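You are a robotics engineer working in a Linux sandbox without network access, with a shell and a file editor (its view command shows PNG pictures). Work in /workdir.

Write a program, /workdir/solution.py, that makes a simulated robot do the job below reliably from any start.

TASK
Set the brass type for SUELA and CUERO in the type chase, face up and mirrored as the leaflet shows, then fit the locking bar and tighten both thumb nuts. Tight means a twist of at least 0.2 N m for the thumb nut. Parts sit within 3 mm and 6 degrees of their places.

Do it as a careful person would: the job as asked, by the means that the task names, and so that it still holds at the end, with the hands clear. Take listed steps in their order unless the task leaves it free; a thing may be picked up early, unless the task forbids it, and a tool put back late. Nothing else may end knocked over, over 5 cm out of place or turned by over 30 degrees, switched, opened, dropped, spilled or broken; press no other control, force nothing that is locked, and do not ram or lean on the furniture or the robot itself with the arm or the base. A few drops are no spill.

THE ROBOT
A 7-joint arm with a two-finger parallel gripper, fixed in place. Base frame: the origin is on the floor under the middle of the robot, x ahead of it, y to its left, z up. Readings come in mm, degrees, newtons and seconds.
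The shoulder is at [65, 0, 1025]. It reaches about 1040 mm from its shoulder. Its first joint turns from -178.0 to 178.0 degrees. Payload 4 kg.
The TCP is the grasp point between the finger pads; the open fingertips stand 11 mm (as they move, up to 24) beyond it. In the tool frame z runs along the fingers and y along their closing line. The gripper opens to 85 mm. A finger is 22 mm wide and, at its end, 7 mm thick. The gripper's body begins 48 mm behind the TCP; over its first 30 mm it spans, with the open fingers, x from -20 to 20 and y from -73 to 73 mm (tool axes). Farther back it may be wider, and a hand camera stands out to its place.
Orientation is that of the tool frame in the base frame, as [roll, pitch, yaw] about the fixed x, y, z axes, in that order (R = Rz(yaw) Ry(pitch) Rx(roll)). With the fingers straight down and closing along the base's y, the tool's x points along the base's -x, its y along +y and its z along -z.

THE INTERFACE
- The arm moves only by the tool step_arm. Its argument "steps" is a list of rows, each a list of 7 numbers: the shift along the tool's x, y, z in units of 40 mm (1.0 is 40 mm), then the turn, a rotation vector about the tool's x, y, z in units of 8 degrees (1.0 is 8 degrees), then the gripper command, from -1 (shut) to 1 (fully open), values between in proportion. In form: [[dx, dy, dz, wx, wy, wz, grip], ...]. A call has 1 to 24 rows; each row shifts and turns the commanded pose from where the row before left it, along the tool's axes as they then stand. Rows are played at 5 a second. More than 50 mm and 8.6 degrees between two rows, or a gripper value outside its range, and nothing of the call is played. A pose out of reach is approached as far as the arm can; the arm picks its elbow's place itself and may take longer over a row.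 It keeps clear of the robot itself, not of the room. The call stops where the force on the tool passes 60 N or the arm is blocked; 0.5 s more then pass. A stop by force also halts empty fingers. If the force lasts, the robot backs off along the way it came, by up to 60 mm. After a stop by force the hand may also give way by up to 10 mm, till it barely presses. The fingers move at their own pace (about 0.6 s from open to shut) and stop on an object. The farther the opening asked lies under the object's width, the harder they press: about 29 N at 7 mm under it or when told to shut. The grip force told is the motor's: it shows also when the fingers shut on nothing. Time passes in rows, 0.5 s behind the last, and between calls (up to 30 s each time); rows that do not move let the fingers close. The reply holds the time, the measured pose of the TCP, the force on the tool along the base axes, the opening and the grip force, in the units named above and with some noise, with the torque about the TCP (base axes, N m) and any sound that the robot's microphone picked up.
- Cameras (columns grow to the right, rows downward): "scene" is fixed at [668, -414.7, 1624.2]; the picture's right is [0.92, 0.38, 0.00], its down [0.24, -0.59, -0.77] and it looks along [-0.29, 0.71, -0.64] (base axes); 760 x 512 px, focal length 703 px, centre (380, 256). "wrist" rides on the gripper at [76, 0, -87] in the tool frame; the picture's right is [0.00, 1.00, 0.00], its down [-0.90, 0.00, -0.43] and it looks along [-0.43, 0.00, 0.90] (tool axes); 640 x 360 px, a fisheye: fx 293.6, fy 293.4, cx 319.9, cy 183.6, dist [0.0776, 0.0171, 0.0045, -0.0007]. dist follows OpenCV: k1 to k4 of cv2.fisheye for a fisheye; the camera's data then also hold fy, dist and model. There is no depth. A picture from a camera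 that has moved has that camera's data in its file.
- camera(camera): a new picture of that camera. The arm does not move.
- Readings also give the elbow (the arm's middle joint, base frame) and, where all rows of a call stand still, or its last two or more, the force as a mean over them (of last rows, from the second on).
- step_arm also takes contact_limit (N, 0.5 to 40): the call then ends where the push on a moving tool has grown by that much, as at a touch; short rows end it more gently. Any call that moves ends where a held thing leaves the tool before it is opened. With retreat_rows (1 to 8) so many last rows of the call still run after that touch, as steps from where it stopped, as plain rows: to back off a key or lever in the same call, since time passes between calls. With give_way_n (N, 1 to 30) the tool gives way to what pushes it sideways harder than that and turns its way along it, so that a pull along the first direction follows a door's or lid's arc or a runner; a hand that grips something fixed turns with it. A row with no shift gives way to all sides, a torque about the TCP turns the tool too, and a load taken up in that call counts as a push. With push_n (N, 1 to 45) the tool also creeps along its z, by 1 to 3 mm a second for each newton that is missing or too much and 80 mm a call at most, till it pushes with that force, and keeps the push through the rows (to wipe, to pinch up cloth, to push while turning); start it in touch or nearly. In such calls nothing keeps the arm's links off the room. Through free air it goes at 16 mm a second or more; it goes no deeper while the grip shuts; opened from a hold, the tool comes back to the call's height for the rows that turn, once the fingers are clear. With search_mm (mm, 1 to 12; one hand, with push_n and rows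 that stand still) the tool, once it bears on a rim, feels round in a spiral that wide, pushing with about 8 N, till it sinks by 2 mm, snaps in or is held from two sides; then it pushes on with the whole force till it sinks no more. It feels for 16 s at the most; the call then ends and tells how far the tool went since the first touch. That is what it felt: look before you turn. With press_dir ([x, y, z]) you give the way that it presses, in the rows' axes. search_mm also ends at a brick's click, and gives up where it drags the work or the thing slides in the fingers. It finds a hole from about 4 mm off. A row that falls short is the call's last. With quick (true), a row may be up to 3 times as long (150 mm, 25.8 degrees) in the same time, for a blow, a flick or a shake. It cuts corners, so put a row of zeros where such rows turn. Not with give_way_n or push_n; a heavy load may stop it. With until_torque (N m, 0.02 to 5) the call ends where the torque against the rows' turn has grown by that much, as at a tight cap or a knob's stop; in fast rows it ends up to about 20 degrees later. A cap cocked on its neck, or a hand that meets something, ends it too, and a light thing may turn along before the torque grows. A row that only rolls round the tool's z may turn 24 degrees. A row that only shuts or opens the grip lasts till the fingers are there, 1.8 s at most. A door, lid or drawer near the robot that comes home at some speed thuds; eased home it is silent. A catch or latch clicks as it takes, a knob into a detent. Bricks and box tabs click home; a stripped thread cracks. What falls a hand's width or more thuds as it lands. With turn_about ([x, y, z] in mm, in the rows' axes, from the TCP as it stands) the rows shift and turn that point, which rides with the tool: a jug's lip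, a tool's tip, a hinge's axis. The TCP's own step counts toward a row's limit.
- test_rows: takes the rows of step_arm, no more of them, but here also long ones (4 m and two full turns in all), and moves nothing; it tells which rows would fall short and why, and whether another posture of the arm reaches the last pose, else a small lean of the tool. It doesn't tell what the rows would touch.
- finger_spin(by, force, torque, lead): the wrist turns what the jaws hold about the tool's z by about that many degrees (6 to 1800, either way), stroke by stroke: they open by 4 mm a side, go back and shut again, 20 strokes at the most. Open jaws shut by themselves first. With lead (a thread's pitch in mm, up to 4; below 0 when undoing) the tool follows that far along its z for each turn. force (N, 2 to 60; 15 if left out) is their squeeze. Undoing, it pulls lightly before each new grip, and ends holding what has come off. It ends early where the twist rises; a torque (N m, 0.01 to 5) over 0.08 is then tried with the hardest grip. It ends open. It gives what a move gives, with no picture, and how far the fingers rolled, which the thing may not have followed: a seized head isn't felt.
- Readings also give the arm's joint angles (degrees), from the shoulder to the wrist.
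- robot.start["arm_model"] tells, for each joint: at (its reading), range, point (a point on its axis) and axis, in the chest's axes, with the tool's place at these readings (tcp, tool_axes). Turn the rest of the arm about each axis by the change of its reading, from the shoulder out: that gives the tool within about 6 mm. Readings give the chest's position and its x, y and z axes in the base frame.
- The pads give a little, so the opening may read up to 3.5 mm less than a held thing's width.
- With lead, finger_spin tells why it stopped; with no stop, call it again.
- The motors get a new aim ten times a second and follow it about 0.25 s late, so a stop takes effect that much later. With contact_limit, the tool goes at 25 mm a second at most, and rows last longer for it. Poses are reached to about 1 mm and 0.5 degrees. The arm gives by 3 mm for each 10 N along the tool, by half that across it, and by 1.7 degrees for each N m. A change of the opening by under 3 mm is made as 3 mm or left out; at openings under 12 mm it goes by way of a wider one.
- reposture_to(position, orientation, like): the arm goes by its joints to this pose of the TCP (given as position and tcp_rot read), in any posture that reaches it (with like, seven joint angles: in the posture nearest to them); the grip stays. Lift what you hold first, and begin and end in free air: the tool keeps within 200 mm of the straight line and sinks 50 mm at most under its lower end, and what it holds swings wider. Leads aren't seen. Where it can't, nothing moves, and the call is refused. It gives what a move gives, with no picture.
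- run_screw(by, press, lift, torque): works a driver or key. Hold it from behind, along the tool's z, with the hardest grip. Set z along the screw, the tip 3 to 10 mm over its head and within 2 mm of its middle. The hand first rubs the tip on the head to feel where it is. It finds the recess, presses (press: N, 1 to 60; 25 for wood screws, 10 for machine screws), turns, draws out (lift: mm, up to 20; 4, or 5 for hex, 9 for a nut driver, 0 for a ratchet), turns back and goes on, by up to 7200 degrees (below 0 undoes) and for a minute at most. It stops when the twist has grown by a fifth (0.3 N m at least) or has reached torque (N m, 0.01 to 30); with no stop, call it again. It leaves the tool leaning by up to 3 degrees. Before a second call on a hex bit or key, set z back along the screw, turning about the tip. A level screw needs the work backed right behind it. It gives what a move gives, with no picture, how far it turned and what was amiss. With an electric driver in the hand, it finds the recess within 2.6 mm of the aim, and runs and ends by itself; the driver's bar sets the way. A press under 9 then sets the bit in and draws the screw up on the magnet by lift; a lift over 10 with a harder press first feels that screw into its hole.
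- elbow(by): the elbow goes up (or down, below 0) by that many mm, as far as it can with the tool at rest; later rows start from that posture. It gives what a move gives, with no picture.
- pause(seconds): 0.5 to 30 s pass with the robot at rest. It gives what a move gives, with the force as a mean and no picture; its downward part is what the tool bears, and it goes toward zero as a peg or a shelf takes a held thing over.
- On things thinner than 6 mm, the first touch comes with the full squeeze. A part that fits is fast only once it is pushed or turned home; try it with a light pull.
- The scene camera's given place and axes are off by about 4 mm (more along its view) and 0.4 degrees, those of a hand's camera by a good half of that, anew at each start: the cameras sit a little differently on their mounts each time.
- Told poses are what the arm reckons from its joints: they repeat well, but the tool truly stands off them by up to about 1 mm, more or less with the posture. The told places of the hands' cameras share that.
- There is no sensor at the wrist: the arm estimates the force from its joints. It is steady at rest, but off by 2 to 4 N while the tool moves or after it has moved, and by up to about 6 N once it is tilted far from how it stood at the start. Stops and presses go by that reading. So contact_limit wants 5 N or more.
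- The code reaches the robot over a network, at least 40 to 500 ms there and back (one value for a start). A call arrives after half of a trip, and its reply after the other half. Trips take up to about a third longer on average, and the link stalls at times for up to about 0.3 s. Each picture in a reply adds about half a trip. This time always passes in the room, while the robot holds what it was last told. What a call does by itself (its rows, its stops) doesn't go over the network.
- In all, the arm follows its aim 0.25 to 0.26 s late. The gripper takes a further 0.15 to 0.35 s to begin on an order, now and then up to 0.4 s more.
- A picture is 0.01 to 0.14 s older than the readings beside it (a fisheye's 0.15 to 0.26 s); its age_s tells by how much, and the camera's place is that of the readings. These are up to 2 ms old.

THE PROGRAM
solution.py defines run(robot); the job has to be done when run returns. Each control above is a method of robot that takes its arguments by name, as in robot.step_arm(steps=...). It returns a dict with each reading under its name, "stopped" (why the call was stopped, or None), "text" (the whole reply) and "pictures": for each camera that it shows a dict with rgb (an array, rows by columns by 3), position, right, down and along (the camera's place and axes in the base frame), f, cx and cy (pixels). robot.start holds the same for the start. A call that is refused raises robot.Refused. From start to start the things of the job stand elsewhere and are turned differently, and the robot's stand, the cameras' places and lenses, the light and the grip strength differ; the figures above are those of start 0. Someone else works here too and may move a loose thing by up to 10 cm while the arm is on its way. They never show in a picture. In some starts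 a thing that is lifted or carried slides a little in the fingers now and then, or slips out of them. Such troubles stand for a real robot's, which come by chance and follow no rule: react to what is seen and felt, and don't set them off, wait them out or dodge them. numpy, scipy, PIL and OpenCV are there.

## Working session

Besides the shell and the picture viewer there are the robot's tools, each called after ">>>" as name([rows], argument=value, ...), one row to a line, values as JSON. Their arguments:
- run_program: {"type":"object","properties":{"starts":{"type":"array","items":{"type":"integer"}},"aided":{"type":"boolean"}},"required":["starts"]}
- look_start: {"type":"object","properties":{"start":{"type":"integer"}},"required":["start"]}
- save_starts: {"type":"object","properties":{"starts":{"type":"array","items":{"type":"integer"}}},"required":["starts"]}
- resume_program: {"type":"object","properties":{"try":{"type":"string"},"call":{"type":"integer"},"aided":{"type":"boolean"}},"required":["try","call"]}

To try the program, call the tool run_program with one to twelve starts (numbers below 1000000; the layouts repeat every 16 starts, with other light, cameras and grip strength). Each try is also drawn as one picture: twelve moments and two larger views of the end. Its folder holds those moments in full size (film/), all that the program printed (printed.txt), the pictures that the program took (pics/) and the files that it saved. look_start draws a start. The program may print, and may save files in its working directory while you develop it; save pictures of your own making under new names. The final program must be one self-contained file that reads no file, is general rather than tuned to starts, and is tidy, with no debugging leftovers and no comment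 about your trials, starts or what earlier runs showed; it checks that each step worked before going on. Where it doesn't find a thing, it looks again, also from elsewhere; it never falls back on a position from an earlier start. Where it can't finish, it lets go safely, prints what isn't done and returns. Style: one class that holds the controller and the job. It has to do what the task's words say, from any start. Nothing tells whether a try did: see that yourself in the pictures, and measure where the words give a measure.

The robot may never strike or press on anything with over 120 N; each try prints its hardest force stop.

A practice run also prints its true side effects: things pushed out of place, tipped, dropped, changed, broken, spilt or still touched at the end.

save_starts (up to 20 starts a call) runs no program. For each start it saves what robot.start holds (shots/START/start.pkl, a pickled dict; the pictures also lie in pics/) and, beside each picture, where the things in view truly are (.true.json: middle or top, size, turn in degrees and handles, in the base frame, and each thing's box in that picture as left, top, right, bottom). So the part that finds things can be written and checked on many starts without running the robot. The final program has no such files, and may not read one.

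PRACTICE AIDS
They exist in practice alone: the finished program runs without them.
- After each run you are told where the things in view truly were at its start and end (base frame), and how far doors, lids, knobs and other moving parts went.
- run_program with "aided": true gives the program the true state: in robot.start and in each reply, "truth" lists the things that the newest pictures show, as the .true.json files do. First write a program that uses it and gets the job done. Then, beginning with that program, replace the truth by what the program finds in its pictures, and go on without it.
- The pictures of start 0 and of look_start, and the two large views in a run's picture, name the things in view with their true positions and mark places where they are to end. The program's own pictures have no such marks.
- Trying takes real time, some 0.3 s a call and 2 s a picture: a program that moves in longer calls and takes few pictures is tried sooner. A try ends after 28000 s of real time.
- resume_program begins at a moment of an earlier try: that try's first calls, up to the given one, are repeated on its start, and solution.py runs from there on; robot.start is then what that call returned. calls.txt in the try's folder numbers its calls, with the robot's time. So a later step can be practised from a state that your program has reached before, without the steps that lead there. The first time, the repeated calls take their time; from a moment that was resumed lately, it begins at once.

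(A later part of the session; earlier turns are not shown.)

```bash
cd /workdir; cp dev/main_v039.py solution.py; for r in runs/040_*; do echo == $r; grep -E '>>>|grasp|take|park|examine|!' $r/log.txt | grep -v 'final True' | sed -E 's/ J \[.*//' | cut -c1-250; done
```

```text
== runs/040_start12
>>> Trouble: TESTDROP U [406.6, 498.2, 829.5] 31.9 [0.7, -0.4, 0.3]
126 t215 examine C[397.45 502.3  766.36] y-43.7 s118.64 (err [234.4  25.3  14.4] 19) stands False z [0.55 0.58 0.59]
   grasp C at [-14.11  21.17   7.66] ups [ 0.   -0.8   0.59] tip [-14.09  21.17   2.84] y [1.   0.02 0.  ] z [ 0.  0. -1.] w 16.0 area 316 cost 51 clear 2.8
133 t232 take held [ 0.11  0.   18.94] final False lean [ 0.01 -0.   -1.  ] open 16.8 F 25.6
140 t246 park C[529.28 320.27 751.2 ] y-140.8 (err [ 366.3 -156.7   -0.8] -78) z [-0. -0.  1.] lean [ 0.5  -0.62 -0.6 ]
157 t273 examine U[528.65 319.77 751.2 ] y-141.1 (err [-0.4 -0.2 -0.8] -0) stands True z [0. 0. 1.]
   !186 step_arm [505.4, 391.6, 831.8] 0.0 stopped in row 4: the held thing left the tool; the commanded pose is now the measured one
>>> Trouble: U slipped out of the fingers [505.4, 391.6, 831.8] 0.0 [0.6, -0.8, -1.4]
222 t402 examine U[535.74 304.97 751.2 ] y-161.6 (err [-0.3 -0.  -0.8] 0) stands True z [0. 0. 1.]
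236 t423 take held [ 7.16 -0.   27.65] final False lean [-0.18  0.56 -0.81] open 17.1 F 25.8
243 t435 park U[489.28 380.27 751.2 ] y-152.7 (err [-0.7 -0.7 -0.8] -1) z [-0.  0.  1.] lean [-0.27  0.53 -0.81]
>>> Trouble: TESTDROP E [385.9, 498.7, 829.0] 31.9 [0.9, 0.3, -0.8]
315 t571 examine L[470.69 552.55 747.76] y52.9 s118.08 (err [146.7 -97.5  -4.2] 75) stands False z [-0.62 -0.78 -0.  ]
   grasp L at [  2.08 109.3  -10.94] ups [-1. -0. -0.] tip [  2.08 109.3   -8.28] y [ 0.99  0.11 -0.  ] z [-0.05  0.47 -0.88] w 20.0 area 92 cost 99 clear 7.2
323 t590 take held [-2.57 -0.   26.44] final False lean [ 0.3   0.37 -0.88] open 20.0 F 26.1
330 t605 park L[249.28 460.27 746.2 ] y-66.0 (err [ -74.7 -189.7   -5.8] -44) z [-0.97 -0.25  0.  ] lean [ 0.45  0.12 -0.88]
347 t632 examine L[250.01 461.04 748.25] y54.6 s135.78 (err [ -74.  -189.    -3.7] 77) stands False z [-0.96 -0.27  0.  ]
   grasp L at [ -89.55 -111.34  -10.45] ups [ 1. -0.  0.] tip [ -89.55 -111.34   -6.64] y [-0.87  0.49 -0.  ] z [ 0.28  0.5  -0.82] w 20.0 area 76 cost 41 clear 28.6
352 t643 take held [ 1.97  0.   27.15] final False lean [ 0.55  0.16 -0.82] open 20.0 F 25.7
   !355 step_arm [382.9, 356.5, 832.2] 0.0 stopped in row 9: the held thing left the tool; the commanded pose is now the measured one
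>>> Trouble: L slipped out of the fingers [382.9, 356.5, 832.2] 0.0 [1.6, -0.5, -0.9]
393 t722 examine L[336.17 314.36 747.61] y100.3 s124.58 (err [  12.2 -335.6   -4.4] 122) stands False z [ 0.61 -0.79  0.  ]
   grasp L at [  75.24 -154.62  -11.09] ups [1. 0. 0.] tip [  75.24 -154.62   -7.28] y [-0.13 -0.99  0.  ] z [-0.57  0.07 -0.82] w 20.0 area 76 cost 42 clear 24.0
400 t742 take held [ 1.95 -0.   27.05] final False lean [-0.35  0.45 -0.82] open 20.0 F 25.7
407 t756 park L[549.28 260.27 751.2 ] y132.0 (err [ 225.3 -389.7   -0.8] 154) z [0. 0. 1.] lean [ 0.55 -0.61 -0.58]
424 t784 examine E[549.59 259.65 751.2 ] y-48.3 (err [-0.4 -0.4 -0.8] 1) stands True z [0. 0. 1.]
>>> Trouble: TESTDROP L [375.9, 505.6, 829.2] 31.9 [0.6, -0.3, -1.4]
521 t965 examine L[341.66 491.74 766.49] y3.9 s128.69 (err [-0.3  0.7  0.5] 133) stands False z [ 0.23 -0.97  0.  ]
   grasp L at [-46.13 -25.48   7.79] ups [-1.  0.  0.] tip [-46.13 -25.48  11.6 ] y [-0.53 -0.85 -0.  ] z [-0.49  0.3  -0.82] w 20.0 area 76 cost 43 clear 5.3
528 t989 take held [ 2.55  0.   27.13] final False lean [-0.13  0.56 -0.82] open 20.0 F 26.0
535 t1003 park L[549.28 260.27 751.2 ] y-59.4 (err [-0.7  0.3 -0.8] 180) z [0. 0. 1.] lean [ 0.42 -0.7  -0.58]
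552 t1029 examine L[550.26 259.78 751.2 ] y120.4 (err [ 0.3 -0.2 -0.8] -1) stands True z [0. 0. 1.]
   !610 reposture_to [247.7, 529.6, 832.3] 0.0 stopped: the held thing left the tool; the commanded pose is now the measured one
>>> Trouble: A slipped out of the fingers [247.7, 529.6, 832.3] 0.0 [0.4, 0.1, -0.7]
646 t1221 examine A[242.93 525.41 751.2 ] y-172.6 (err [-0.1 -0.6 -0.8] 0) stands True z [0. 0. 1.]
>>> Trouble: TESTDROP C [384.3, 449.3, 829.2] 31.9 [0.8, 1.4, 0.0]
725 t1368 examine C[394.61 450.82 766.46] y143.9 s82.76 (err [-0.4 -0.2 -0.5] 180) stands False z [0.39 0.54 0.75]
   grasp C at [ 20.54 -17.06   7.76] ups [-0.01  0.66  0.75] tip [ 20.56 -17.06   5.6 ] y [0.99 0.15 0.01] z [ 0.01  0.   -1.  ] w 16.0 area 256 cost 54 clear 5.5
732 t1383 take held [ 0.05  0.   21.55] final False lean [ 0.   -0.01 -1.  ] open 16.5 F 26.0
739 t1396 park C[429.28 320.27 751.2 ] y-153.7 (err [-1.7  0.3 -0.8] 179) z [-0. -0.  1.] lean [-0.29  0.6  -0.75]
756 t1422 examine C[430.4  320.29 751.2 ] y27.2 (err [-0.6  0.3 -0.8] 0) stands True z [0. 0. 1.]
825 t1548 examine L[546.68 351.25 749.23] y-8.7 s130.44 stands False z [ 0.15  0.99 -0.  ]
>>> Trouble: U is not where it was seen [459.9, 271.2, 831.3] 85.3 [0.2, 0.3, -1.7]
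859 t1617 examine None
921 t1748 examine C[546.59 351.12 749.17] y81.0 s141.66 (err [143.6 -88.9 -14.8] 126) stands False z [ 0.14  0.99 -0.  ]
   grasp C at [198.59  19.64  -9.53] ups [ 1. -0. -0.] tip [198.59  19.64  -4.6 ] y [0.74 0.66 0.11] z [ 0.45 -0.37 -0.81] w 20.0 area 81 cost 55 clear 21.7
928 t1767 take held [ 3.45 -0.   28.03] final False lean [ 0.06 -0.58 -0.81] open 20.9 F 25.8
935 t1782 park C[549.28 260.27 751.2 ] y-55.7 (err [ 146.3 -179.7  -12.8] -11) z [-0.  0.  1.] lean [-0.45  0.68 -0.58]
954 t1812 examine U[548.89 260.72 751.2 ] y-50.1 (err [-0.1 -0.3 -0.8] 1) stands True z [0. 0. 1.]
>>> Trouble: TESTDROP E [357.5, 468.3, 828.6] 31.9 [0.0, -0.7, -1.1]
1078 t2063 examine L[360.75 456.81 770.54] y-55.4 s78.26 (err [-35.2 -43.2   6.5] -10) stands False z [0. 0. 1.]
   grasp L at [ -8.26 -36.35  11.84] ups [ 0. -0.  1.] tip [-12.69 -35.53   5.95] y [ 0.18  0.98 -0.07] z [-0.01 -0.07 -1.  ] w 20.0 area 240 cost 36 clear 3.6
1085 t2077 take held [-4.95 -0.   18.48] final False lean [-0.06 -0.04 -1.  ] open 20.0 F 25.6
1092 t2090 park L[369.28 320.27 751.2 ] y-66.1 (err [ -26.7 -179.7  -12.8] -21) z [-0. -0.  1.] lean [ 0. -0. -1.]
1109 t2115 examine E[369.44 320.16 751.2 ] y-66.4 (err [-0.6  0.2 -0.8] -0) stands True z [0. 0. 1.]
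>>> Trouble: TESTDROP R [372.3, 507.7, 828.1] 31.9 [-0.5, 0.5, -1.0]
1209 t2294 examine L[354.65 516.45 767.89] y113.1 s128.80 (err [-41.3  16.5   3.9] 158) stands False z [-0.36  0.93 -0.  ]
   grasp L at [-54.27   1.06   9.19] ups [ 1.  0. -0.] tip [-54.27   1.06  14.31] y [0.37 0.93 0.06] z [ 0.55 -0.17 -0.82] w 20.0 area 57 cost 69 clear 2.7
1216 t2308 take held [ 3.04 -0.   28.09] final False lean [ 0.27 -0.51 -0.82] open 20.0 F 25.5
1223 t2322 park L[509.28 340.27 751.2 ] y-67.3 (err [ 113.3 -159.7  -12.8] -22) z [0. 0. 1.] lean [-0.31  0.76 -0.57]
1240 t2350 examine R[509.97 341.05 751.2 ] y-64.7 (err [-0.   0.  -0.8] 0) stands True z [0. 0. 1.]
>>> Trouble: TESTDROP O [333.9, 502.7, 829.1] 31.9 [-0.4, 0.5, -1.9]
1339 t2533 examine C[274.06 430.9  749.56] y142.6 s126.12 (err [-128.9   -9.1  -14.4] -172) stands False z [ 0.61  0.79 -0.  ]
   grasp C at [ -50.56 -116.34   -9.14] ups [ 0.  1. -0.] tip [ -50.56 -116.34   -8.83] y [ 0.99  0.13 -0.  ] z [ 0.08 -0.57 -0.82] w 16.0 area 208 cost 41 clear 7.6
1346 t2550 take held [ 0.08 -0.   23.7 ] final False lean [-0.35 -0.46 -0.82] open 17.7 F 25.8
1353 t2565 park C[149.28 540.27 751.2 ] y84.6 (err [-253.7  100.3  -12.8] 130) z [-0.  0.  1.] lean [ 0.81 -0.07 -0.58]
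1370 t2594 examine O[148.51 539.79 751.2 ] y85.2 (err [-0.5 -0.2 -0.8] 0) stands True z [0. 0. 1.]
   !1411 step_arm [148.2, 535.7, 831.4] 0.0 stopped in row 4: the held thing left the tool; the commanded pose is now the measured one
>>> Trouble: O slipped out of the fingers [148.2, 535.7, 831.4] 0.0 [-0.8, 1.3, -2.3]
1447 t2757 examine C[131.05 580.56 749.55] y68.1 s136.70 (err [-271.9  140.6  -14.4] 113) stands False z [-0.76  0.64  0.  ]
   grasp C at [-258.31 -111.11   -9.15] ups [-1. -0.  0.] tip [-258.31 -111.11   -6.84] y [-0.08  1.    0.  ] z [ 0.57  0.05 -0.82] w 20.0 area 128 cost 41 clear 81.7
1455 t2774 take held [ 1.81  0.   26.07] final False lean [ 0.44 -0.37 -0.82] open 20.0 F 25.7
1462 t2788 park C[209.28 580.27 751.2 ] y160.1 (err [-193.7  140.3  -12.8] -155) z [ 0. -0.  1.] lean [-0.77  0.28 -0.58]
1479 t2815 examine O[211.94 580.09 751.2 ] y160.4 (err [-0.1  0.1 -0.8] -1) stands True z [0. 0. 1.]
>>> Trouble: TESTDROP bar [390.0, 486.0, 818.8] 27.5 [0.1, 0.3, -2.5]
1576 t3001 examine None
1593 t3028 examine None
1608 t3051 examine None
1623 t3076 examine None
1667 t3174 examine None
1682 t3200 examine None
1697 t3225 examine None
1712 t3249 examine None
1727 t3272 examine None
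1769 t3361 examine None
1784 t3386 examine None
1799 t3410 examine None
1814 t3437 examine None
1829 t3461 examine None
1844 t3486 examine None
1888 t3583 examine None
1903 t3606 examine None
1918 t3630 examine None
1933 t3658 examine None
1948 t3684 examine None
1963 t3708 examine None
1978 t3731 examine None
2022 t3817 examine None
2037 t3840 examine None
2052 t3863 examine None
2067 t3886 examine None
2082 t3912 examine None
2097 t3937 examine None
2112 t3961 examine None
2127 t3985 examine None
2173 t4090 examine None
2188 t4113 examine None
2203 t4137 examine None
2218 t4160 examine None
2233 t4184 examine None
2248 t4210 examine None
2263 t4233 examine None
2278 t4256 examine None
2293 t4280 examine None
2351 t4394 examine None
2366 t4447 examine None
2381 t4470 examine None
2396 t4493 examine None
2411 t4517 examine None
2426 t4540 examine None
2443 t4566 examine None
2458 t4590 examine None
2473 t4613 examine None
2488 t4636 examine None
>>> Trouble: not found: U, E, C, R, O, bar [400.3, 495.9, 831.8] 50.5 [1.0, 1.3, -1.5]
2526 t4723 examine None
2543 t4749 examine None
2558 t4772 examine None
2573 t4798 examine None
2588 t4825 examine None
2603 t4851 examine None
2618 t4876 examine None
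2633 t4902 examine None
2648 t4928 examine None
2706 t5041 examine None
2721 t5094 examine None
2738 t5120 examine None
2753 t5143 examine None
2768 t5167 examine None
2783 t5191 examine None
2798 t5216 examine None
2815 t5247 examine None
2830 t5270 examine None
2847 t5294 examine None
>>> Trouble: not found: U, E, C, R, O, bar [399.4, 495.9, 831.7] 50.5 [1.6, 1.7, -1.3]
2885 t5378 examine None
2900 t5403 examine None
2915 t5428 examine None
2930 t5451 examine None
2945 t5475 examine None
2962 t5502 examine None
2977 t5527 examine None
2992 t5552 examine None
3007 t5575 examine None
3065 t5690 examine None
3080 t5744 examine None
3097 t5770 examine None
3112 t5794 examine None
3127 t5819 examine None
3142 t5844 examine None
3157 t5870 examine None
3172 t5893 examine None
3187 t5920 examine None
3202 t5944 examine None
>>> Trouble: not found: U, E, C, R, O, bar [400.1, 495.9, 832.0] 50.5 [0.6, 0.6, 0.2]
3240 t6028 examine None
3255 t6052 examine None
3270 t6076 examine None
3285 t6099 examine None
3300 t6123 examine None
3315 t6149 examine None
3330 t6172 examine None
3345 t6197 examine None
3362 t6224 examine None
3420 t6341 examine None
3435 t6395 examine None
3452 t6421 examine None
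3467 t6445 examine None
3482 t6469 examine None
3497 t6496 examine None
3512 t6522 examine None
3527 t6545 examine None
3542 t6570 examine None
>>> Trouble: not found: U, E, C, R, O, bar [372.0, 523.8, 831.7] 50.5 [-0.4, 1.0, 0.0]
3582 t6651 examine None
3599 t6677 examine None
3614 t6700 examine None
3629 t6724 examine None
3644 t6748 examine None
3661 t6775 examine None
3676 t6799 examine None
3691 t6825 examine None
3706 t6849 examine None
3764 t6991 examine None
3779 t7014 examine None
3794 t7039 examine None
3809 t7064 examine None
3826 t7090 examine None
3841 t7113 examine None
3856 t7138 examine None
3871 t7161 examine None
3888 t7188 examine None
>>> Trouble: not found: U, E, C, R, O, bar [371.8, 524.3, 831.5] 50.5 [-0.3, 1.5, -0.1]
3926 t7263 examine None
3943 t7289 examine None
3958 t7313 examine None
3975 t7340 examine None
3990 t7364 examine None
4005 t7390 examine None
4020 t7414 examine None
4035 t7439 examine None
4050 t7462 examine None
4108 t7575 examine None
4123 t7628 examine None
4138 t7652 examine None
4153 t7675 examine None
4168 t7699 examine None
4183 t7723 examine None
4198 t7751 examine None
4215 t7778 examine None
4230 t7802 examine None
4245 t7826 examine None
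>>> Trouble: not found: U, E, C, R, O, bar [399.4, 495.9, 831.8] 50.5 [-0.8, 1.6, 0.4]
4283 t7909 examine None
4298 t7934 examine None
4313 t7958 examine None
4328 t7982 examine None
4343 t8007 examine None
4358 t8033 examine None
4373 t8056 examine None
4388 t8082 examine None
4403 t8107 examine None
4461 t8238 examine None
4476 t8260 examine None
4493 t8286 examine None
4508 t8309 examine None
4523 t8333 examine None
4538 t8356 examine None
4553 t8379 examine None
4568 t8402 examine None
4583 t8427 examine None
>>> Trouble: not found: U, E, C, R, O, bar [371.3, 524.5, 831.4] 50.5 [-0.8, 0.8, -0.3]
4623 t8502 examine None
4640 t8528 examine None
4655 t8552 examine None
4670 t8576 examine None
4685 t8602 examine None
4700 t8626 examine None
4715 t8651 examine None
4730 t8675 examine None
4745 t8699 examine None
4803 t8809 examine None
4818 t8860 examine None
4835 t8886 examine None
4850 t8911 examine None
4865 t8936 examine None
4880 t8962 examine None
4895 t8988 examine None
4910 t9011 examine None
4925 t9037 examine None
>>> Trouble: not found: U, E, C, R, O, bar [371.5, 524.2, 832.2] 50.5 [-0.9, 1.9, -0.4]
>>> Not done: C of CUERO, U of CUERO, E of CUERO, R of CUERO, O of CUERO, the locking bar, a thumb nut, a thumb nut [371.8, 523.9, 939.8] 50.5 [-1.3, 1.4, 0.5]
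== runs/040_start3
>>> Trouble: TESTDROP E [488.2, 353.5, 828.8] 31.9 [-0.3, -1.6, 0.9]
142 t262 examine None
161 t289 examine L[463.31 379.49 766.58] y-101.1 s130.97 (err [ 40.3 -90.5  14.6] 45) stands False z [-0.03  1.   -0.  ]
   grasp L at [-29.69  29.6    7.88] ups [-1.  0. -0.] tip [-29.69  29.6   11.69] y [ 0.68  0.73 -0.  ] z [ 0.42 -0.39 -0.82] w 20.0 area 76 cost 41 clear 5.4
168 t302 take held [ 1.43  0.   26.59] final False lean [ 0.01 -0.58 -0.82] open 20.0 F 25.7
175 t316 park L[616.2  253.51 751.2 ] y97.7 (err [ 193.2 -216.5   -0.8] -116) z [-0. -0.  1.] lean [-0.11  0.81 -0.57]
192 t341 examine E[617.04 254.96 751.2 ] y-82.9 (err [ 0.   1.  -0.8] 0) stands True z [0. 0. 1.]
276 t492 take held [-0.71  0.   16.5 ] final False lean [ 0. -0. -1.] open 18.3 F 26.0
283 t504 park A[676.2  153.51 751.2 ] y10.6 (err [-0.8  0.5 -0.8] -0) z [0. 0. 1.] lean [ 0.  0. -1.]
>>> Trouble: TESTDROP A [448.0, 381.7, 828.0] 31.9 [-0.5, -0.7, 2.2]
335 t608 examine L[447.35 377.48 769.2 ] y-12.0 s58.13 (err [-20.6  19.5   5.2] 33) stands False z [-0.21  0.03  0.98]
   grasp L at [-40.12  17.13  10.5 ] ups [0.21 0.02 0.98] tip [-43.93  14.73   5.12] y [ 0.55 -0.83 -0.02] z [-0.01  0.02 -1.  ] w 20.0 area 220 cost 42 clear 4.6
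342 t620 take held [ 4.22  0.   18.89] final False lean [ 0.    0.03 -1.  ] open 20.0 F 25.6
349 t632 park L[296.2  313.51 751.2 ] y-2.8 (err [-171.8  -44.5  -12.8] 42) z [0. 0. 1.] lean [-0.21  0.01 -0.98]
368 t656 examine A[295.05 314.55 751.2 ] y-3.8 (err [ 0.1  0.6 -0.8] -1) stands True z [0. 0. 1.]
>>> Trouble: TESTDROP C [462.0, 305.8, 828.7] 31.9 [-0.4, 1.2, 1.1]
< truncated lines 282-490 >
...t found: R [370.0, 480.5, 830.6] 50.0 [1.3, 3.2, 2.8]
2102 t4487 examine bar[436.87 531.06 744.  ] y135.5 (err [-6.1  6.1  0. ] 179) stands True z [0. 0. 1.]
2117 t4517 examine None
2132 t4544 examine None
2194 t4685 examine None
2209 t4712 examine None
>>> Trouble: not found: R [398.8, 453.5, 832.0] 50.0 [0.3, 2.1, 2.5]
>>> Not done: R of CUERO, O of CUERO, the locking bar, a thumb nut, a thumb nut [399.1, 453.5, 940.9] 50.0 [0.4, 2.2, 3.2]
== runs/040_start9
>>> Trouble: TESTDROP U [400.1, 421.3, 829.3] 31.9 [-0.9, -0.1, -0.2]
120 t220 examine C[410.54 417.11 766.71] y138.5 s98.41 (err [235.5 -20.9  14.7] 79) stands False z [0.54 0.63 0.56]
   grasp C at [ 4.77 20.2   7.81] ups [-0.02  0.83  0.56] tip [ 4.19 29.18  9.33] y [0.98 0.06 0.16] z [ 0.16  0.01 -0.99] w 16.0 area 127 cost 99 clear 1.8
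127 t236 take held [-9.41 -0.   25.75] final False lean [ 0.12 -0.11 -0.99] open 17.2 F 34.7
134 t250 park C[611.94 227.47 751.4 ] y35.9 (err [ 436.9 -210.5   -0.6] -23) z [ 0. -0.  1.] lean [ 0.49 -0.67 -0.55]
151 t277 examine U[610.87 226.88 751.4 ] y-145.5 (err [-0.1 -1.1 -0.6] -0) stands True z [0. 0. 1.]
>>> Trouble: TESTDROP E [395.8, 428.6, 828.9] 31.9 [0.7, 0.6, 1.0]
252 t485 examine L[401.03 427.66 766.17] y131.3 s107.19 (err [  98.  -195.3   14.2] -74) stands False z [ 0.45  0.39 -0.81]
   grasp L at [-9.5  21.54  7.27] ups [-0.01  0.59 -0.81] tip [-9.5  21.54  5.04] y [-0.  1.  0.] z [-0.  0. -1.] w 30.5 area 140 cost 124 clear 5.0
257 t495 take held [ 0.74  0.   25.03] final False lean [ 0. -0. -1.] open 24.4 F 34.5
264 t509 park L[371.94 267.47 755.13] y120.5 (err [  68.9 -355.5    3.1] -84) z [ 0.51  0.3  -0.81] lean [-0.01  0.   -1.  ]
279 t530 examine L[373.23 269.18 749.41] y124.1 s109.87 (err [  70.2 -353.8   -2.6] -81) stands False z [-0.83 -0.56  0.  ]
   grasp L at [  83.01 -110.1    -9.49] ups [ 0. -1.  0.] tip [  83.01 -110.1   -15.49] y [-0.19 -0.98  0.  ] z [-0. -0. -1.] w 23.0 area 224 cost 90 clear 32.5
284 t540 take held [-0.02 -0.   17.19] final False lean [-0. -0. -1.] open 23.1 F 34.3
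291 t555 park L[451.94 247.47 749.9 ] y165.4 (err [ 148.9 -375.5   -2.1] -40) z [-0.25 -0.97  0.  ] lean [ 0.  0. -1.]
308 t579 examine L[451.68 247.8  750.25] y164.0 s121.48 stands False z [-0.28 -0.96 -0.  ]
   grasp L at [153.57 -69.69  -8.65] ups [ 0. -1. -0.] tip [153.57 -69.69  -8.34] y [-0.87 -0.49  0.  ] z [-0.28  0.5  -0.82] w 13.0 area 208 cost 43 clear 20.7
315 t603 take held [ 0.19 -0.   24.37] final False lean [ 0.16  0.55 -0.82] open 14.5 F 34.7
322 t617 park L[571.94 287.47 751.4 ] y-149.0 (err [ 268.9 -335.5   -0.6] 6) z [0. 0. 1.] lean [ 0.42 -0.71 -0.57]
341 t649 examine E[572.4  286.03 751.4 ] y31.2 (err [ 0.4 -1.  -0.6] 0) stands True z [0. 0. 1.]
>>> Trouble: TESTDROP L [388.8, 432.2, 828.1] 31.9 [-0.9, -0.1, -1.2]
440 t860 examine L[449.1  488.83 748.1 ] y20.6 s89.59 (err [ 0.1 -0.2  1.1] 85) stands False z [ 0.37 -0.93 -0.  ]
   grasp L at [-18.69  98.14 -10.8 ] ups [ 1.  0. -0.] tip [-18.69  98.14  -8.13] y [ 0.92 -0.39 -0.  ] z [ 0.18  0.43 -0.88] w 23.0 area 80 cost 100 clear 3.7
447 t879 take held [-1.13 -0.   25.86] final False lean [ 0.44  0.18 -0.88] open 23.1 F 34.3
454 t894 park L[511.94 287.47 746.4 ] y75.4 (err [-1.1 -0.5 -0.6] 147) z [ 0.04 -1.    0.  ] lean [ 0.47  0.02 -0.88]
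471 t922 examine L[513.22 287.13 747.42] y-123.5 s123.47 (err [ 0.2 -0.9  0.4] -51) stands False z [ 0.02 -1.    0.  ]
   grasp L at [169.35   1.   -11.48] ups [-1. -0.  0.] tip [169.35   1.    -7.67] y [-0.69 -0.72  0.  ] z [-0.42  0.4  -0.82] w 20.0 area 76 cost 42 clear 20.7
478 t945 take held [ 1.95  0.   27.12] final False lean [-0.01  0.57 -0.82] open 19.9 F 34.8
485 t959 park L[671.94 207.47 751.4 ] y-52.4 (err [-0.1  0.5 -0.6] -179) z [-0.  0.  1.] lean [ 0.5  -0.65 -0.57]
500 t983 examine L[671.94 205.93 751.4 ] y128.0 (err [-0.1 -1.1 -0.6] 1) stands True z [0. 0. 1.]
>>> Trouble: TESTDROP A [363.3, 438.9, 829.8] 31.9 [-1.0, 0.3, -0.3]
602 t1198 examine C[358.97 412.54 769.63] y-71.1 s97.65 (err [184.  -25.5  17.6] -130) stands False z [ 0.04 -0.73  0.68]
   grasp C at [-28.65 -19.22  10.73] ups [-0.72  0.14  0.68] tip [-28.27 -18.67   5.92] y [-0.56 -0.82 -0.14] z [ 0.08  0.11 -0.99] w 20.0 area 276 cost 50 clear 3.0
609 t1220 take held [-0.1  -0.   19.58] final False lean [ 0.14  0.03 -0.99] open 19.9 F 34.7
616 t1232 park C[511.94 267.47 751.4 ] y-53.3 (err [ 336.9 -170.5   -0.6] -112) z [0. 0. 1.] lean [ 0.43 -0.58 -0.69]
633 t1260 examine A[512.74 266.19 751.4 ] y-53.6 (err [-0.3 -0.8 -0.6] -1) stands True z [0. 0. 1.]
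>>> Trouble: TESTDROP C [395.6, 380.1, 829.5] 31.9 [0.4, -0.9, 0.5]
725 t1440 examine L[356.01 304.49 748.73] y-142.3 s118.13 (err [ -41.  -124.5  -15.3] -97) stands False z [ 0.69  0.72 -0.  ]
   grasp L at [ 46.07 -97.88 -10.17] ups [-1.  0. -0.] tip [ 46.07 -97.88  -6.36] y [ 1.    0.02 -0.  ] z [ 0.01 -0.57 -0.82] w 20.0 area 76 cost 41 clear 7.6
732 t1457 take held [ 2.04 -0.   26.92] final False lean [-0.4  -0.42 -0.82] open 19.9 F 34.9
739 t1472 park L[531.94 287.47 751.4 ] y-68.5 (err [ 134.9 -141.5  -12.6] -23) z [0. 0. 1.] lean [ 0.3  -0.76 -0.57]
756 t1499 examine C[532.03 286.3  751.4 ] y-69.1 (err [ 0.  -0.7 -0.6] -0) stands True z [0. 0. 1.]
>>> Trouble: TESTDROP U [372.7, 389.2, 829.0] 31.9 [0.0, -0.6, 0.7]
853 t1690 examine C[371.56 380.96 770.78] y-68.0 s71.32 (err [-30.4  12.    6.8] -23) stands False z [0. 0. 1.]
   grasp C at [  3.01 -32.19  11.88] ups [ 0. -0.  1.] tip [ -1.14 -30.44   5.99] y [ 0.39  0.92 -0.07] z [-0.03 -0.06 -1.  ] w 20.0 area 252 cost 36 clear 3.7
860 t1703 take held [-4.45 -0.   17.71] final False lean [-0.07 -0.03 -1.  ] open 19.9 F 35.2
867 t1715 park C[371.94 247.47 751.4 ] y-80.3 (err [ -30.1 -121.5  -12.6] -35) z [-0. -0.  1.] lean [ 0.  0. -1.]
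886 t1741 examine U[372.77 247.34 751.4 ] y-80.3 (err [ 0.8 -0.7 -0.6] -0) stands True z [0. 0. 1.]
>>> Trouble: TESTDROP E [375.5, 391.9, 829.3] 33.2 [-0.8, -1.2, 0.5]
990 t1924 examine L[377.06 396.8  763.31] y-139.4 s78.28 (err [-19.9 -32.2  -0.7] -95) stands False z [0.62 0.65 0.45]
   grasp L at [ -4.24 -18.25   4.41] ups [0.89 0.04 0.45] tip [ -4.24 -18.25   6.72] y [-0.    0.99  0.14] z [-0.    0.14 -0.99] w 26.5 area 92 cost 174 clear 0.3
   !994 step_arm [375.5, 396.7, 796.0] 0.0 stopped in row 1: the held thing left the tool; the commanded pose is now the measured one
>>> Trouble: stopped in row 1: the held thing left the tool; the commanded pose is now the measured one [375.5, 396.7, 796.0] 0.0 [0.1, -0.2, 0.5]
1029 t2010 examine L[375.91 396.47 763.76] y-143.2 s87.50 (err [-21.1 -32.5  -0.2] -99) stands False z [0.64 0.62 0.45]
   grasp L at [ -5.17 -18.36   4.86] ups [0.89 0.05 0.45] tip [ -5.17 -18.36   7.02] y [ 0.   -0.99 -0.14] z [-0.    0.14 -0.99] w 27.2 area 96 cost 172 clear 0.5
>>> Trouble: the fingers missed L [375.3, 395.9, 795.7] 35.9 [-1.3, -0.3, -0.2]
1072 t2101 examine L[375.48 397.04 763.81] y-143.4 s83.79 (err [-21.5 -32.   -0.2] -99) stands False z [0.65 0.61 0.45]
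   grasp L at [ -5.69 -18.75   4.91] ups [0.89 0.05 0.45] tip [ -5.44 -14.26   7.47] y [0.99 0.03 0.16] z [ 0.15 -0.58 -0.8 ] w 20.0 area 84 cost 176 clear -2.7
>>> Trouble: the fingers met something on their way round L [385.3, 413.4, 792.6] 29.6 [0.6, -0.4, 1.4]
1114 t2187 examine L[375.38 397.21 763.85] y-141.0 s86.41 (err [-21.6 -31.8  -0.2] -97) stands False z [0.64 0.61 0.46]
   grasp L at [ -5.84 -18.76   4.95] ups [0.89 0.03 0.46] tip [-12.2  -25.13   2.6 ] y [-0.71  0.7  -0.07] z [ 0.05 -0.05 -1.  ] w 32.6 area 81 cost 174 clear 0.5
1121 t2202 take held [-9.01 -0.   21.86] final False lean [ 0.   -0.07 -1.  ] open 29.6 F 34.8
1128 t2218 park L[371.94 267.47 750.48] y-101.0 (err [ -25.1 -161.5  -13.5] -57) z [0.87 0.45 0.19] lean [-0.37  0.07 -0.93]
1147 t2246 examine L[369.93 270.24 747.67] y64.4 s119.94 (err [ -27.1 -158.8  -16.3] 108) stands False z [ 0.88  0.47 -0.  ]
   grasp L at [  80.14 -112.34  -11.23] ups [ 1.  0. -0.] tip [  80.14 -112.34   -7.42] y [ 0.96 -0.3   0.  ] z [-0.17 -0.55 -0.82] w 20.0 area 76 cost 41 clear 18.0
1154 t2262 take held [ 2.17  0.   27.2 ] final False lean [-0.51 -0.27 -0.82] open 19.9 F 34.6
1161 t2277 park L[531.94 267.47 751.4 ] y120.9 (err [ 134.9 -161.5  -12.6] 165) z [-0.  0.  1.] lean [ 0.42 -0.7  -0.58]
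1178 t2303 examine E[532.35 266.4  751.4 ] y-58.5 (err [ 0.4 -0.6 -0.6] 1) stands True z [0. 0. 1.]
1239 t2429 take held [ 0.17 -0.   28.33] final False lean [ 0.11  0.81 -0.57] open 20.4 F 35.4
1246 t2443 park R[331.94 587.47 751.4 ] y-54.6 (err [ 1.9  0.5 -0.6] -3) z [-0. -0.  1.] lean [-0.47  0.67 -0.57]
>>> Trouble: TESTDROP R [348.0, 410.5, 828.9] 31.9 [-0.1, 0.1, 0.3]
1296 t2547 examine L[364.2  431.01 768.01] y-165.3 s90.72 (err [-32.8   2.    4. ] -121) stands False z [ 0.83  0.56 -0.  ]
   grasp L at [-38.1   -2.26   9.11] ups [-1.  0. -0.] tip [-39.79 -11.1   12.92] y [ 0.98 -0.19 -0.  ] z [-0.11 -0.56 -0.82] w 20.0 area 84 cost 48 clear 5.0
1303 t2563 take held [ 9.38  0.   21.73] final False lean [-0.48 -0.32 -0.82] open 19.9 F 34.8
1310 t2577 park L[531.94 287.47 751.4 ] y-64.7 (err [ 134.9 -141.5  -12.6] -21) z [-0.  0.  1.] lean [ 0.35 -0.74 -0.57]
1327 t2603 examine R[530.88 283.34 751.4 ] y112.0 (err [-0.1 -0.7 -0.6] -1) stands True z [0. 0. 1.]
>>> Trouble: TESTDROP O [327.5, 423.5, 829.3] 31.9 [0.9, -0.4, -0.8]
1430 t2815 examine C[345.91 411.13 769.06] y-135.0 s101.73 (err [-56.1  42.1   5.1] -90) stands False z [-0.71  0.71  0.  ]
   grasp C at [-36.76 -29.86  10.16] ups [0. 1. 0.] tip [-36.76 -29.86  10.47] y [-0.  1. -0.] z [ 0.57  0.   -0.82] w 16.0 area 208 cost 41 clear 4.2
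1437 t2830 take held [-0.27 -0.   23.7 ] final False lean [ 0.41 -0.41 -0.82] open 17.6 F 34.9
1444 t2844 park C[531.94 287.47 751.4 ] y-159.1 (err [129.9 -81.5 -12.6] -114) z [-0. -0.  1.] lean [-0.3   0.77 -0.57]
1463 t2873 examine O[532.2 287.9 751.4] y-159.1 (err [ 0.2 -1.1 -0.6] -0) stands True z [0. 0. 1.]
>>> Trouble: TESTDROP bar [361.3, 437.2, 818.9] 28.3 [0.1, -1.5, -0.9]
1560 t3063 examine None
1575 t3085 examine None
1590 t3112 examine None
1605 t3136 examine None
1649 t3232 examine None
1664 t3256 examine None
1679 t3281 examine None
1694 t3306 examine None
1709 t3329 examine None
1753 t3422 examine None
1768 t3447 examine None
1783 t3473 examine None
1798 t3495 examine None
1815 t3521 examine None
1830 t3544 examine None
1874 t3639 examine None
1889 t3662 examine None
1904 t3687 examine None
1919 t3710 examine None
1934 t3735 examine None
1949 t3760 examine None
1964 t3785 examine None
2008 t3874 examine None
2023 t3898 examine None
2038 t3921 examine None
2053 t3945 examine None
2068 t3970 examine None
2083 t3993 examine None
2098 t4019 examine None
2113 t4042 examine None
2159 t4148 examine None
2174 t4172 examine None
2189 t4197 examine None
2204 t4221 examine None
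2219 t4244 examine None
2234 t4269 examine None
2249 t4293 examine None
2264 t4316 examine None
2279 t4341 examine None
2339 t4484 examine None
2354 t4507 examine None
2369 t4532 examine None
2384 t4556 examine None
2399 t4581 examine None
2414 t4605 examine None
2429 t4628 examine None
2444 t4653 examine None
2459 t4677 examine None
>>> Trouble: not found: U, E, C, R, O, bar [372.3, 453.7, 831.0] 50.4 [0.4, -2.7, -0.3]
2499 t4760 examine None
2514 t4784 examine None
2529 t4808 examine None
2544 t4831 examine None
2559 t4856 examine None
2574 t4880 examine None
2589 t4905 examine None
2604 t4928 examine None
2621 t4955 examine None
2681 t5099 examine None
2696 t5122 examine None
2711 t5148 examine None
2726 t5172 examine None
2741 t5196 examine None
2756 t5219 examine None
2771 t5242 examine None
2786 t5266 examine None
2801 t5289 examine None
>>> Trouble: not found: U, E, C, R, O, bar [372.0, 453.9, 831.4] 50.4 [0.6, -1.2, 0.7]
2841 t5366 examine None
2856 t5390 examine None
2871 t5415 examine None
2886 t5439 examine None
2901 t5464 examine None
2916 t5488 examine None
2931 t5514 examine None
2946 t5538 examine None
2961 t5565 examine None
3021 t5709 examine None
3036 t5734 examine None
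3051 t5758 examine None
3066 t5783 examine None
3081 t5806 examine None
3096 t5832 examine None
3111 t5855 examine None
3126 t5878 examine None
3141 t5902 examine None
>>> Trouble: not found: U, E, C, R, O, bar [373.6, 453.9, 832.2] 50.4 [0.8, -0.9, -1.9]
3179 t5980 examine None
3194 t6004 examine None
3209 t6028 examine None
3224 t6052 examine None
3239 t6075 examine None
3254 t6101 examine None
3269 t6123 examine None
3284 t6148 examine None
3299 t6173 examine None
3359 t6319 examine None
3374 t6342 examine None
3389 t6366 examine None
3404 t6389 examine None
3419 t6413 examine None
3434 t6436 examine None
3449 t6462 examine None
3464 t6486 examine None
3479 t6510 examine None
>>> Trouble: not found: U, E, C, R, O, bar [372.4, 453.8, 832.3] 50.4 [1.2, -2.1, 0.8]
3517 t6588 examine None
3532 t6612 examine None
3547 t6636 examine None
3562 t6659 examine None
3577 t6682 examine None
3592 t6706 examine None
3607 t6730 examine None
3622 t6754 examine None
3637 t6776 examine None
3697 t6920 examine None
3712 t6945 examine None
3727 t6969 examine None
3742 t6992 examine None
3757 t7018 examine None
3772 t7042 examine None
3787 t7067 examine None
3802 t7091 examine None
3817 t7116 examine None
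>>> Trouble: not found: U, E, C, R, O, bar [372.4, 453.7, 831.3] 50.0 [2.5, -3.6, -0.5]
3855 t7190 examine None
3870 t7215 examine None
3885 t7239 examine None
3900 t7265 examine None
3915 t7289 examine None
3930 t7313 examine None
3947 t7340 examine None
3962 t7363 examine None
3977 t7389 examine None
4037 t7533 examine None
4052 t7556 examine None
4067 t7581 examine None
4082 t7606 examine None
4097 t7630 examine None
4112 t7654 examine None
4127 t7679 examine None
4142 t7705 examine None
4159 t7735 examine None
>>> Trouble: not found: U, E, C, R, O, bar [371.8, 454.0, 834.2] 50.4 [2.2, -3.5, -0.4]
4197 t7811 examine None
4212 t7835 examine None
4227 t7860 examine None
4242 t7883 examine None
4257 t7906 examine None
4272 t7931 examine None
4289 t7956 examine None
4304 t7978 examine None
4321 t8003 examine None
4381 t8143 examine None
4396 t8167 examine None
4411 t8191 examine None
4426 t8216 examine None
4441 t8239 examine None
4456 t8263 examine None
4471 t8288 examine None
4486 t8311 examine None
4501 t8335 examine None
>>> Trouble: not found: U, E, C, R, O, bar [372.2, 453.1, 831.4] 50.0 [1.6, -3.7, -0.1]
4539 t8410 examine None
4554 t8435 examine None
4569 t8460 examine None
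4584 t8484 examine None
4599 t8508 examine None
4614 t8532 examine None
4629 t8555 examine None
4644 t8580 examine None
4661 t8605 examine None
4721 t8744 examine None
4736 t8769 examine None
4751 t8793 examine None
4766 t8816 examine None
4781 t8840 examine None
4796 t8864 examine None
4811 t8886 examine None
4826 t8910 examine None
4841 t8933 examine None
>>> Trouble: not found: U, E, C, R, O, bar [371.6, 453.5, 831.9] 50.0 [2.8, -4.5, -0.2]
>>> Not done: C of CUERO, U of CUERO, E of CUERO, R of CUERO, O of CUERO, the locking bar, a thumb nut, a thumb nut [372.4, 453.6, 940.5] 50.0 [2.5, -4.5, -0.1]
```

```bash
cd /workdir; ls; ls dev; wc -l src/main.py solution.py; diff solution.py dev/main_v039.py && echo same; diff src/main.py dev/main_v039.py
```

```text
dev
log.txt
pics
runs
shots
solution.py
src
start0
__pycache__
anneal.py
barviews.py
base.py
build.sh
dims.py
drops.py
exams.py
exp_carry.py
exp_drop.py
exp_fall.py
exp_finger.py
exp_head.py
exp_pitch.py
fallen.py
glyphfit.py
lay.py
lg.sh
main_v025.py
main_v026.py
main_v027.py
main_v028.py
main_v029.py
main_v031.py
main_v032.py
main_v039.py
pics.py
replay.py
scene_0.png
scene_1.png
scene_2.png
scene_3.png
state.py
surveys.py
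tail.py
tail_force.py
truth.py
v.png
v2.png
vis.py
x_003_start0.pkl
x_004_start9.pkl
x_006_start1.pkl
x_006_start14.pkl
x_006_start8.pkl
  1517 src/main.py
  1506 solution.py
  3023 total
same
27,28d26
< # Points between the pads, 2 mm apart each way along them and in three layers across the grip.
< PADS = np.array(list(itertools.product(range(-10, 11, 2), (-.3, 0, .3), range(TIP - 19, TIP, 2))))
31d28
< AREA = 70
159c156
<         if self.held and reply["opening"] < (self.held.width - 4 if self.held.final else 5):
---
>         if self.held and reply["opening"] < self.held.width - 4:
1000c997
<         """The ways to set the hand square to a thing or, if that lies tilted, upright over it; each with its cost."""
---
>         """The ways to set the hand square to a thing, with the cost of each."""
1016,1020c1013
<             yield Record(R=square, down=down, held_R=held_R, width=width, final=final, cost=cost)
<         for R in map(hand_axes, range(0, 360, 15) if abs(thing.R[2]).max() < .98 else ()):
<             width = abs(R[:, 1] @ thing.R) @ size
<             if width < 34:
<                 yield Record(R=R, down=-Z, held_R=R.T @ thing.R, width=width, final=False, cost=25 + 2.5 * width)
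---
>             yield Record(square=square, held_R=held_R, width=width, final=final, cost=cost)
1034c1027
<                 R, final = stance.R @ turn(X, roll), stance.final and not steps and not lift
---
>                 R, final = stance.square @ turn(X, roll), stance.final and not steps and not lift
1044,1047c1037
<                 p = middle + (over_foot + corner - height / 2) * stance.down / stance.down[2] - TIP * R[:, 2]
<                 between = (p + (PADS * [1, stance.width, 1]) @ R.T - thing.p) @ thing.R
<                 area = (abs(between) < size / 2).all(1).sum() * 4 / 3
<                 if over_foot > height - 5 or area < 25:
---
>                 if over_foot > height - 5:
1048a1039
>                 p = middle + (over_foot + corner - height / 2) * Z - TIP * R[:, 2]
1050,1051c1041
<                 # A shallow grasp is apt to miss.
<                 cost += 12 * min(lift, max(0, over_foot + 9 - height)) + 1.5 * max(0, AREA - area)
---
>                 cost += 12 * min(lift, max(0, over_foot + 9 - height))  # a shallow grasp is apt to miss
1054c1044
<                     best = Record(**vars(stance) | dict(p=p, R=R, final=final, cost=cost, area=area))
---
>                     best = Record(p=p, R=R, held_R=stance.held_R, width=stance.width, final=final, cost=cost)
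1095c1085
<         self.travel(grasp.p - 28 * grasp.down, grasp.R)
---
>         self.travel(grasp.p + 28 * Z, grasp.R)
1100,1101c1090
<         least, most = (grasp.width - 2.5, grasp.width + 2.5) if thing.stands else (7, grasp.width + 6)
<         if not least < width < most:
---
>         if width < 5 or abs(width - grasp.width) > (2.5 if thing.stands else 7 if thing.kind == "nut" else 5):
```

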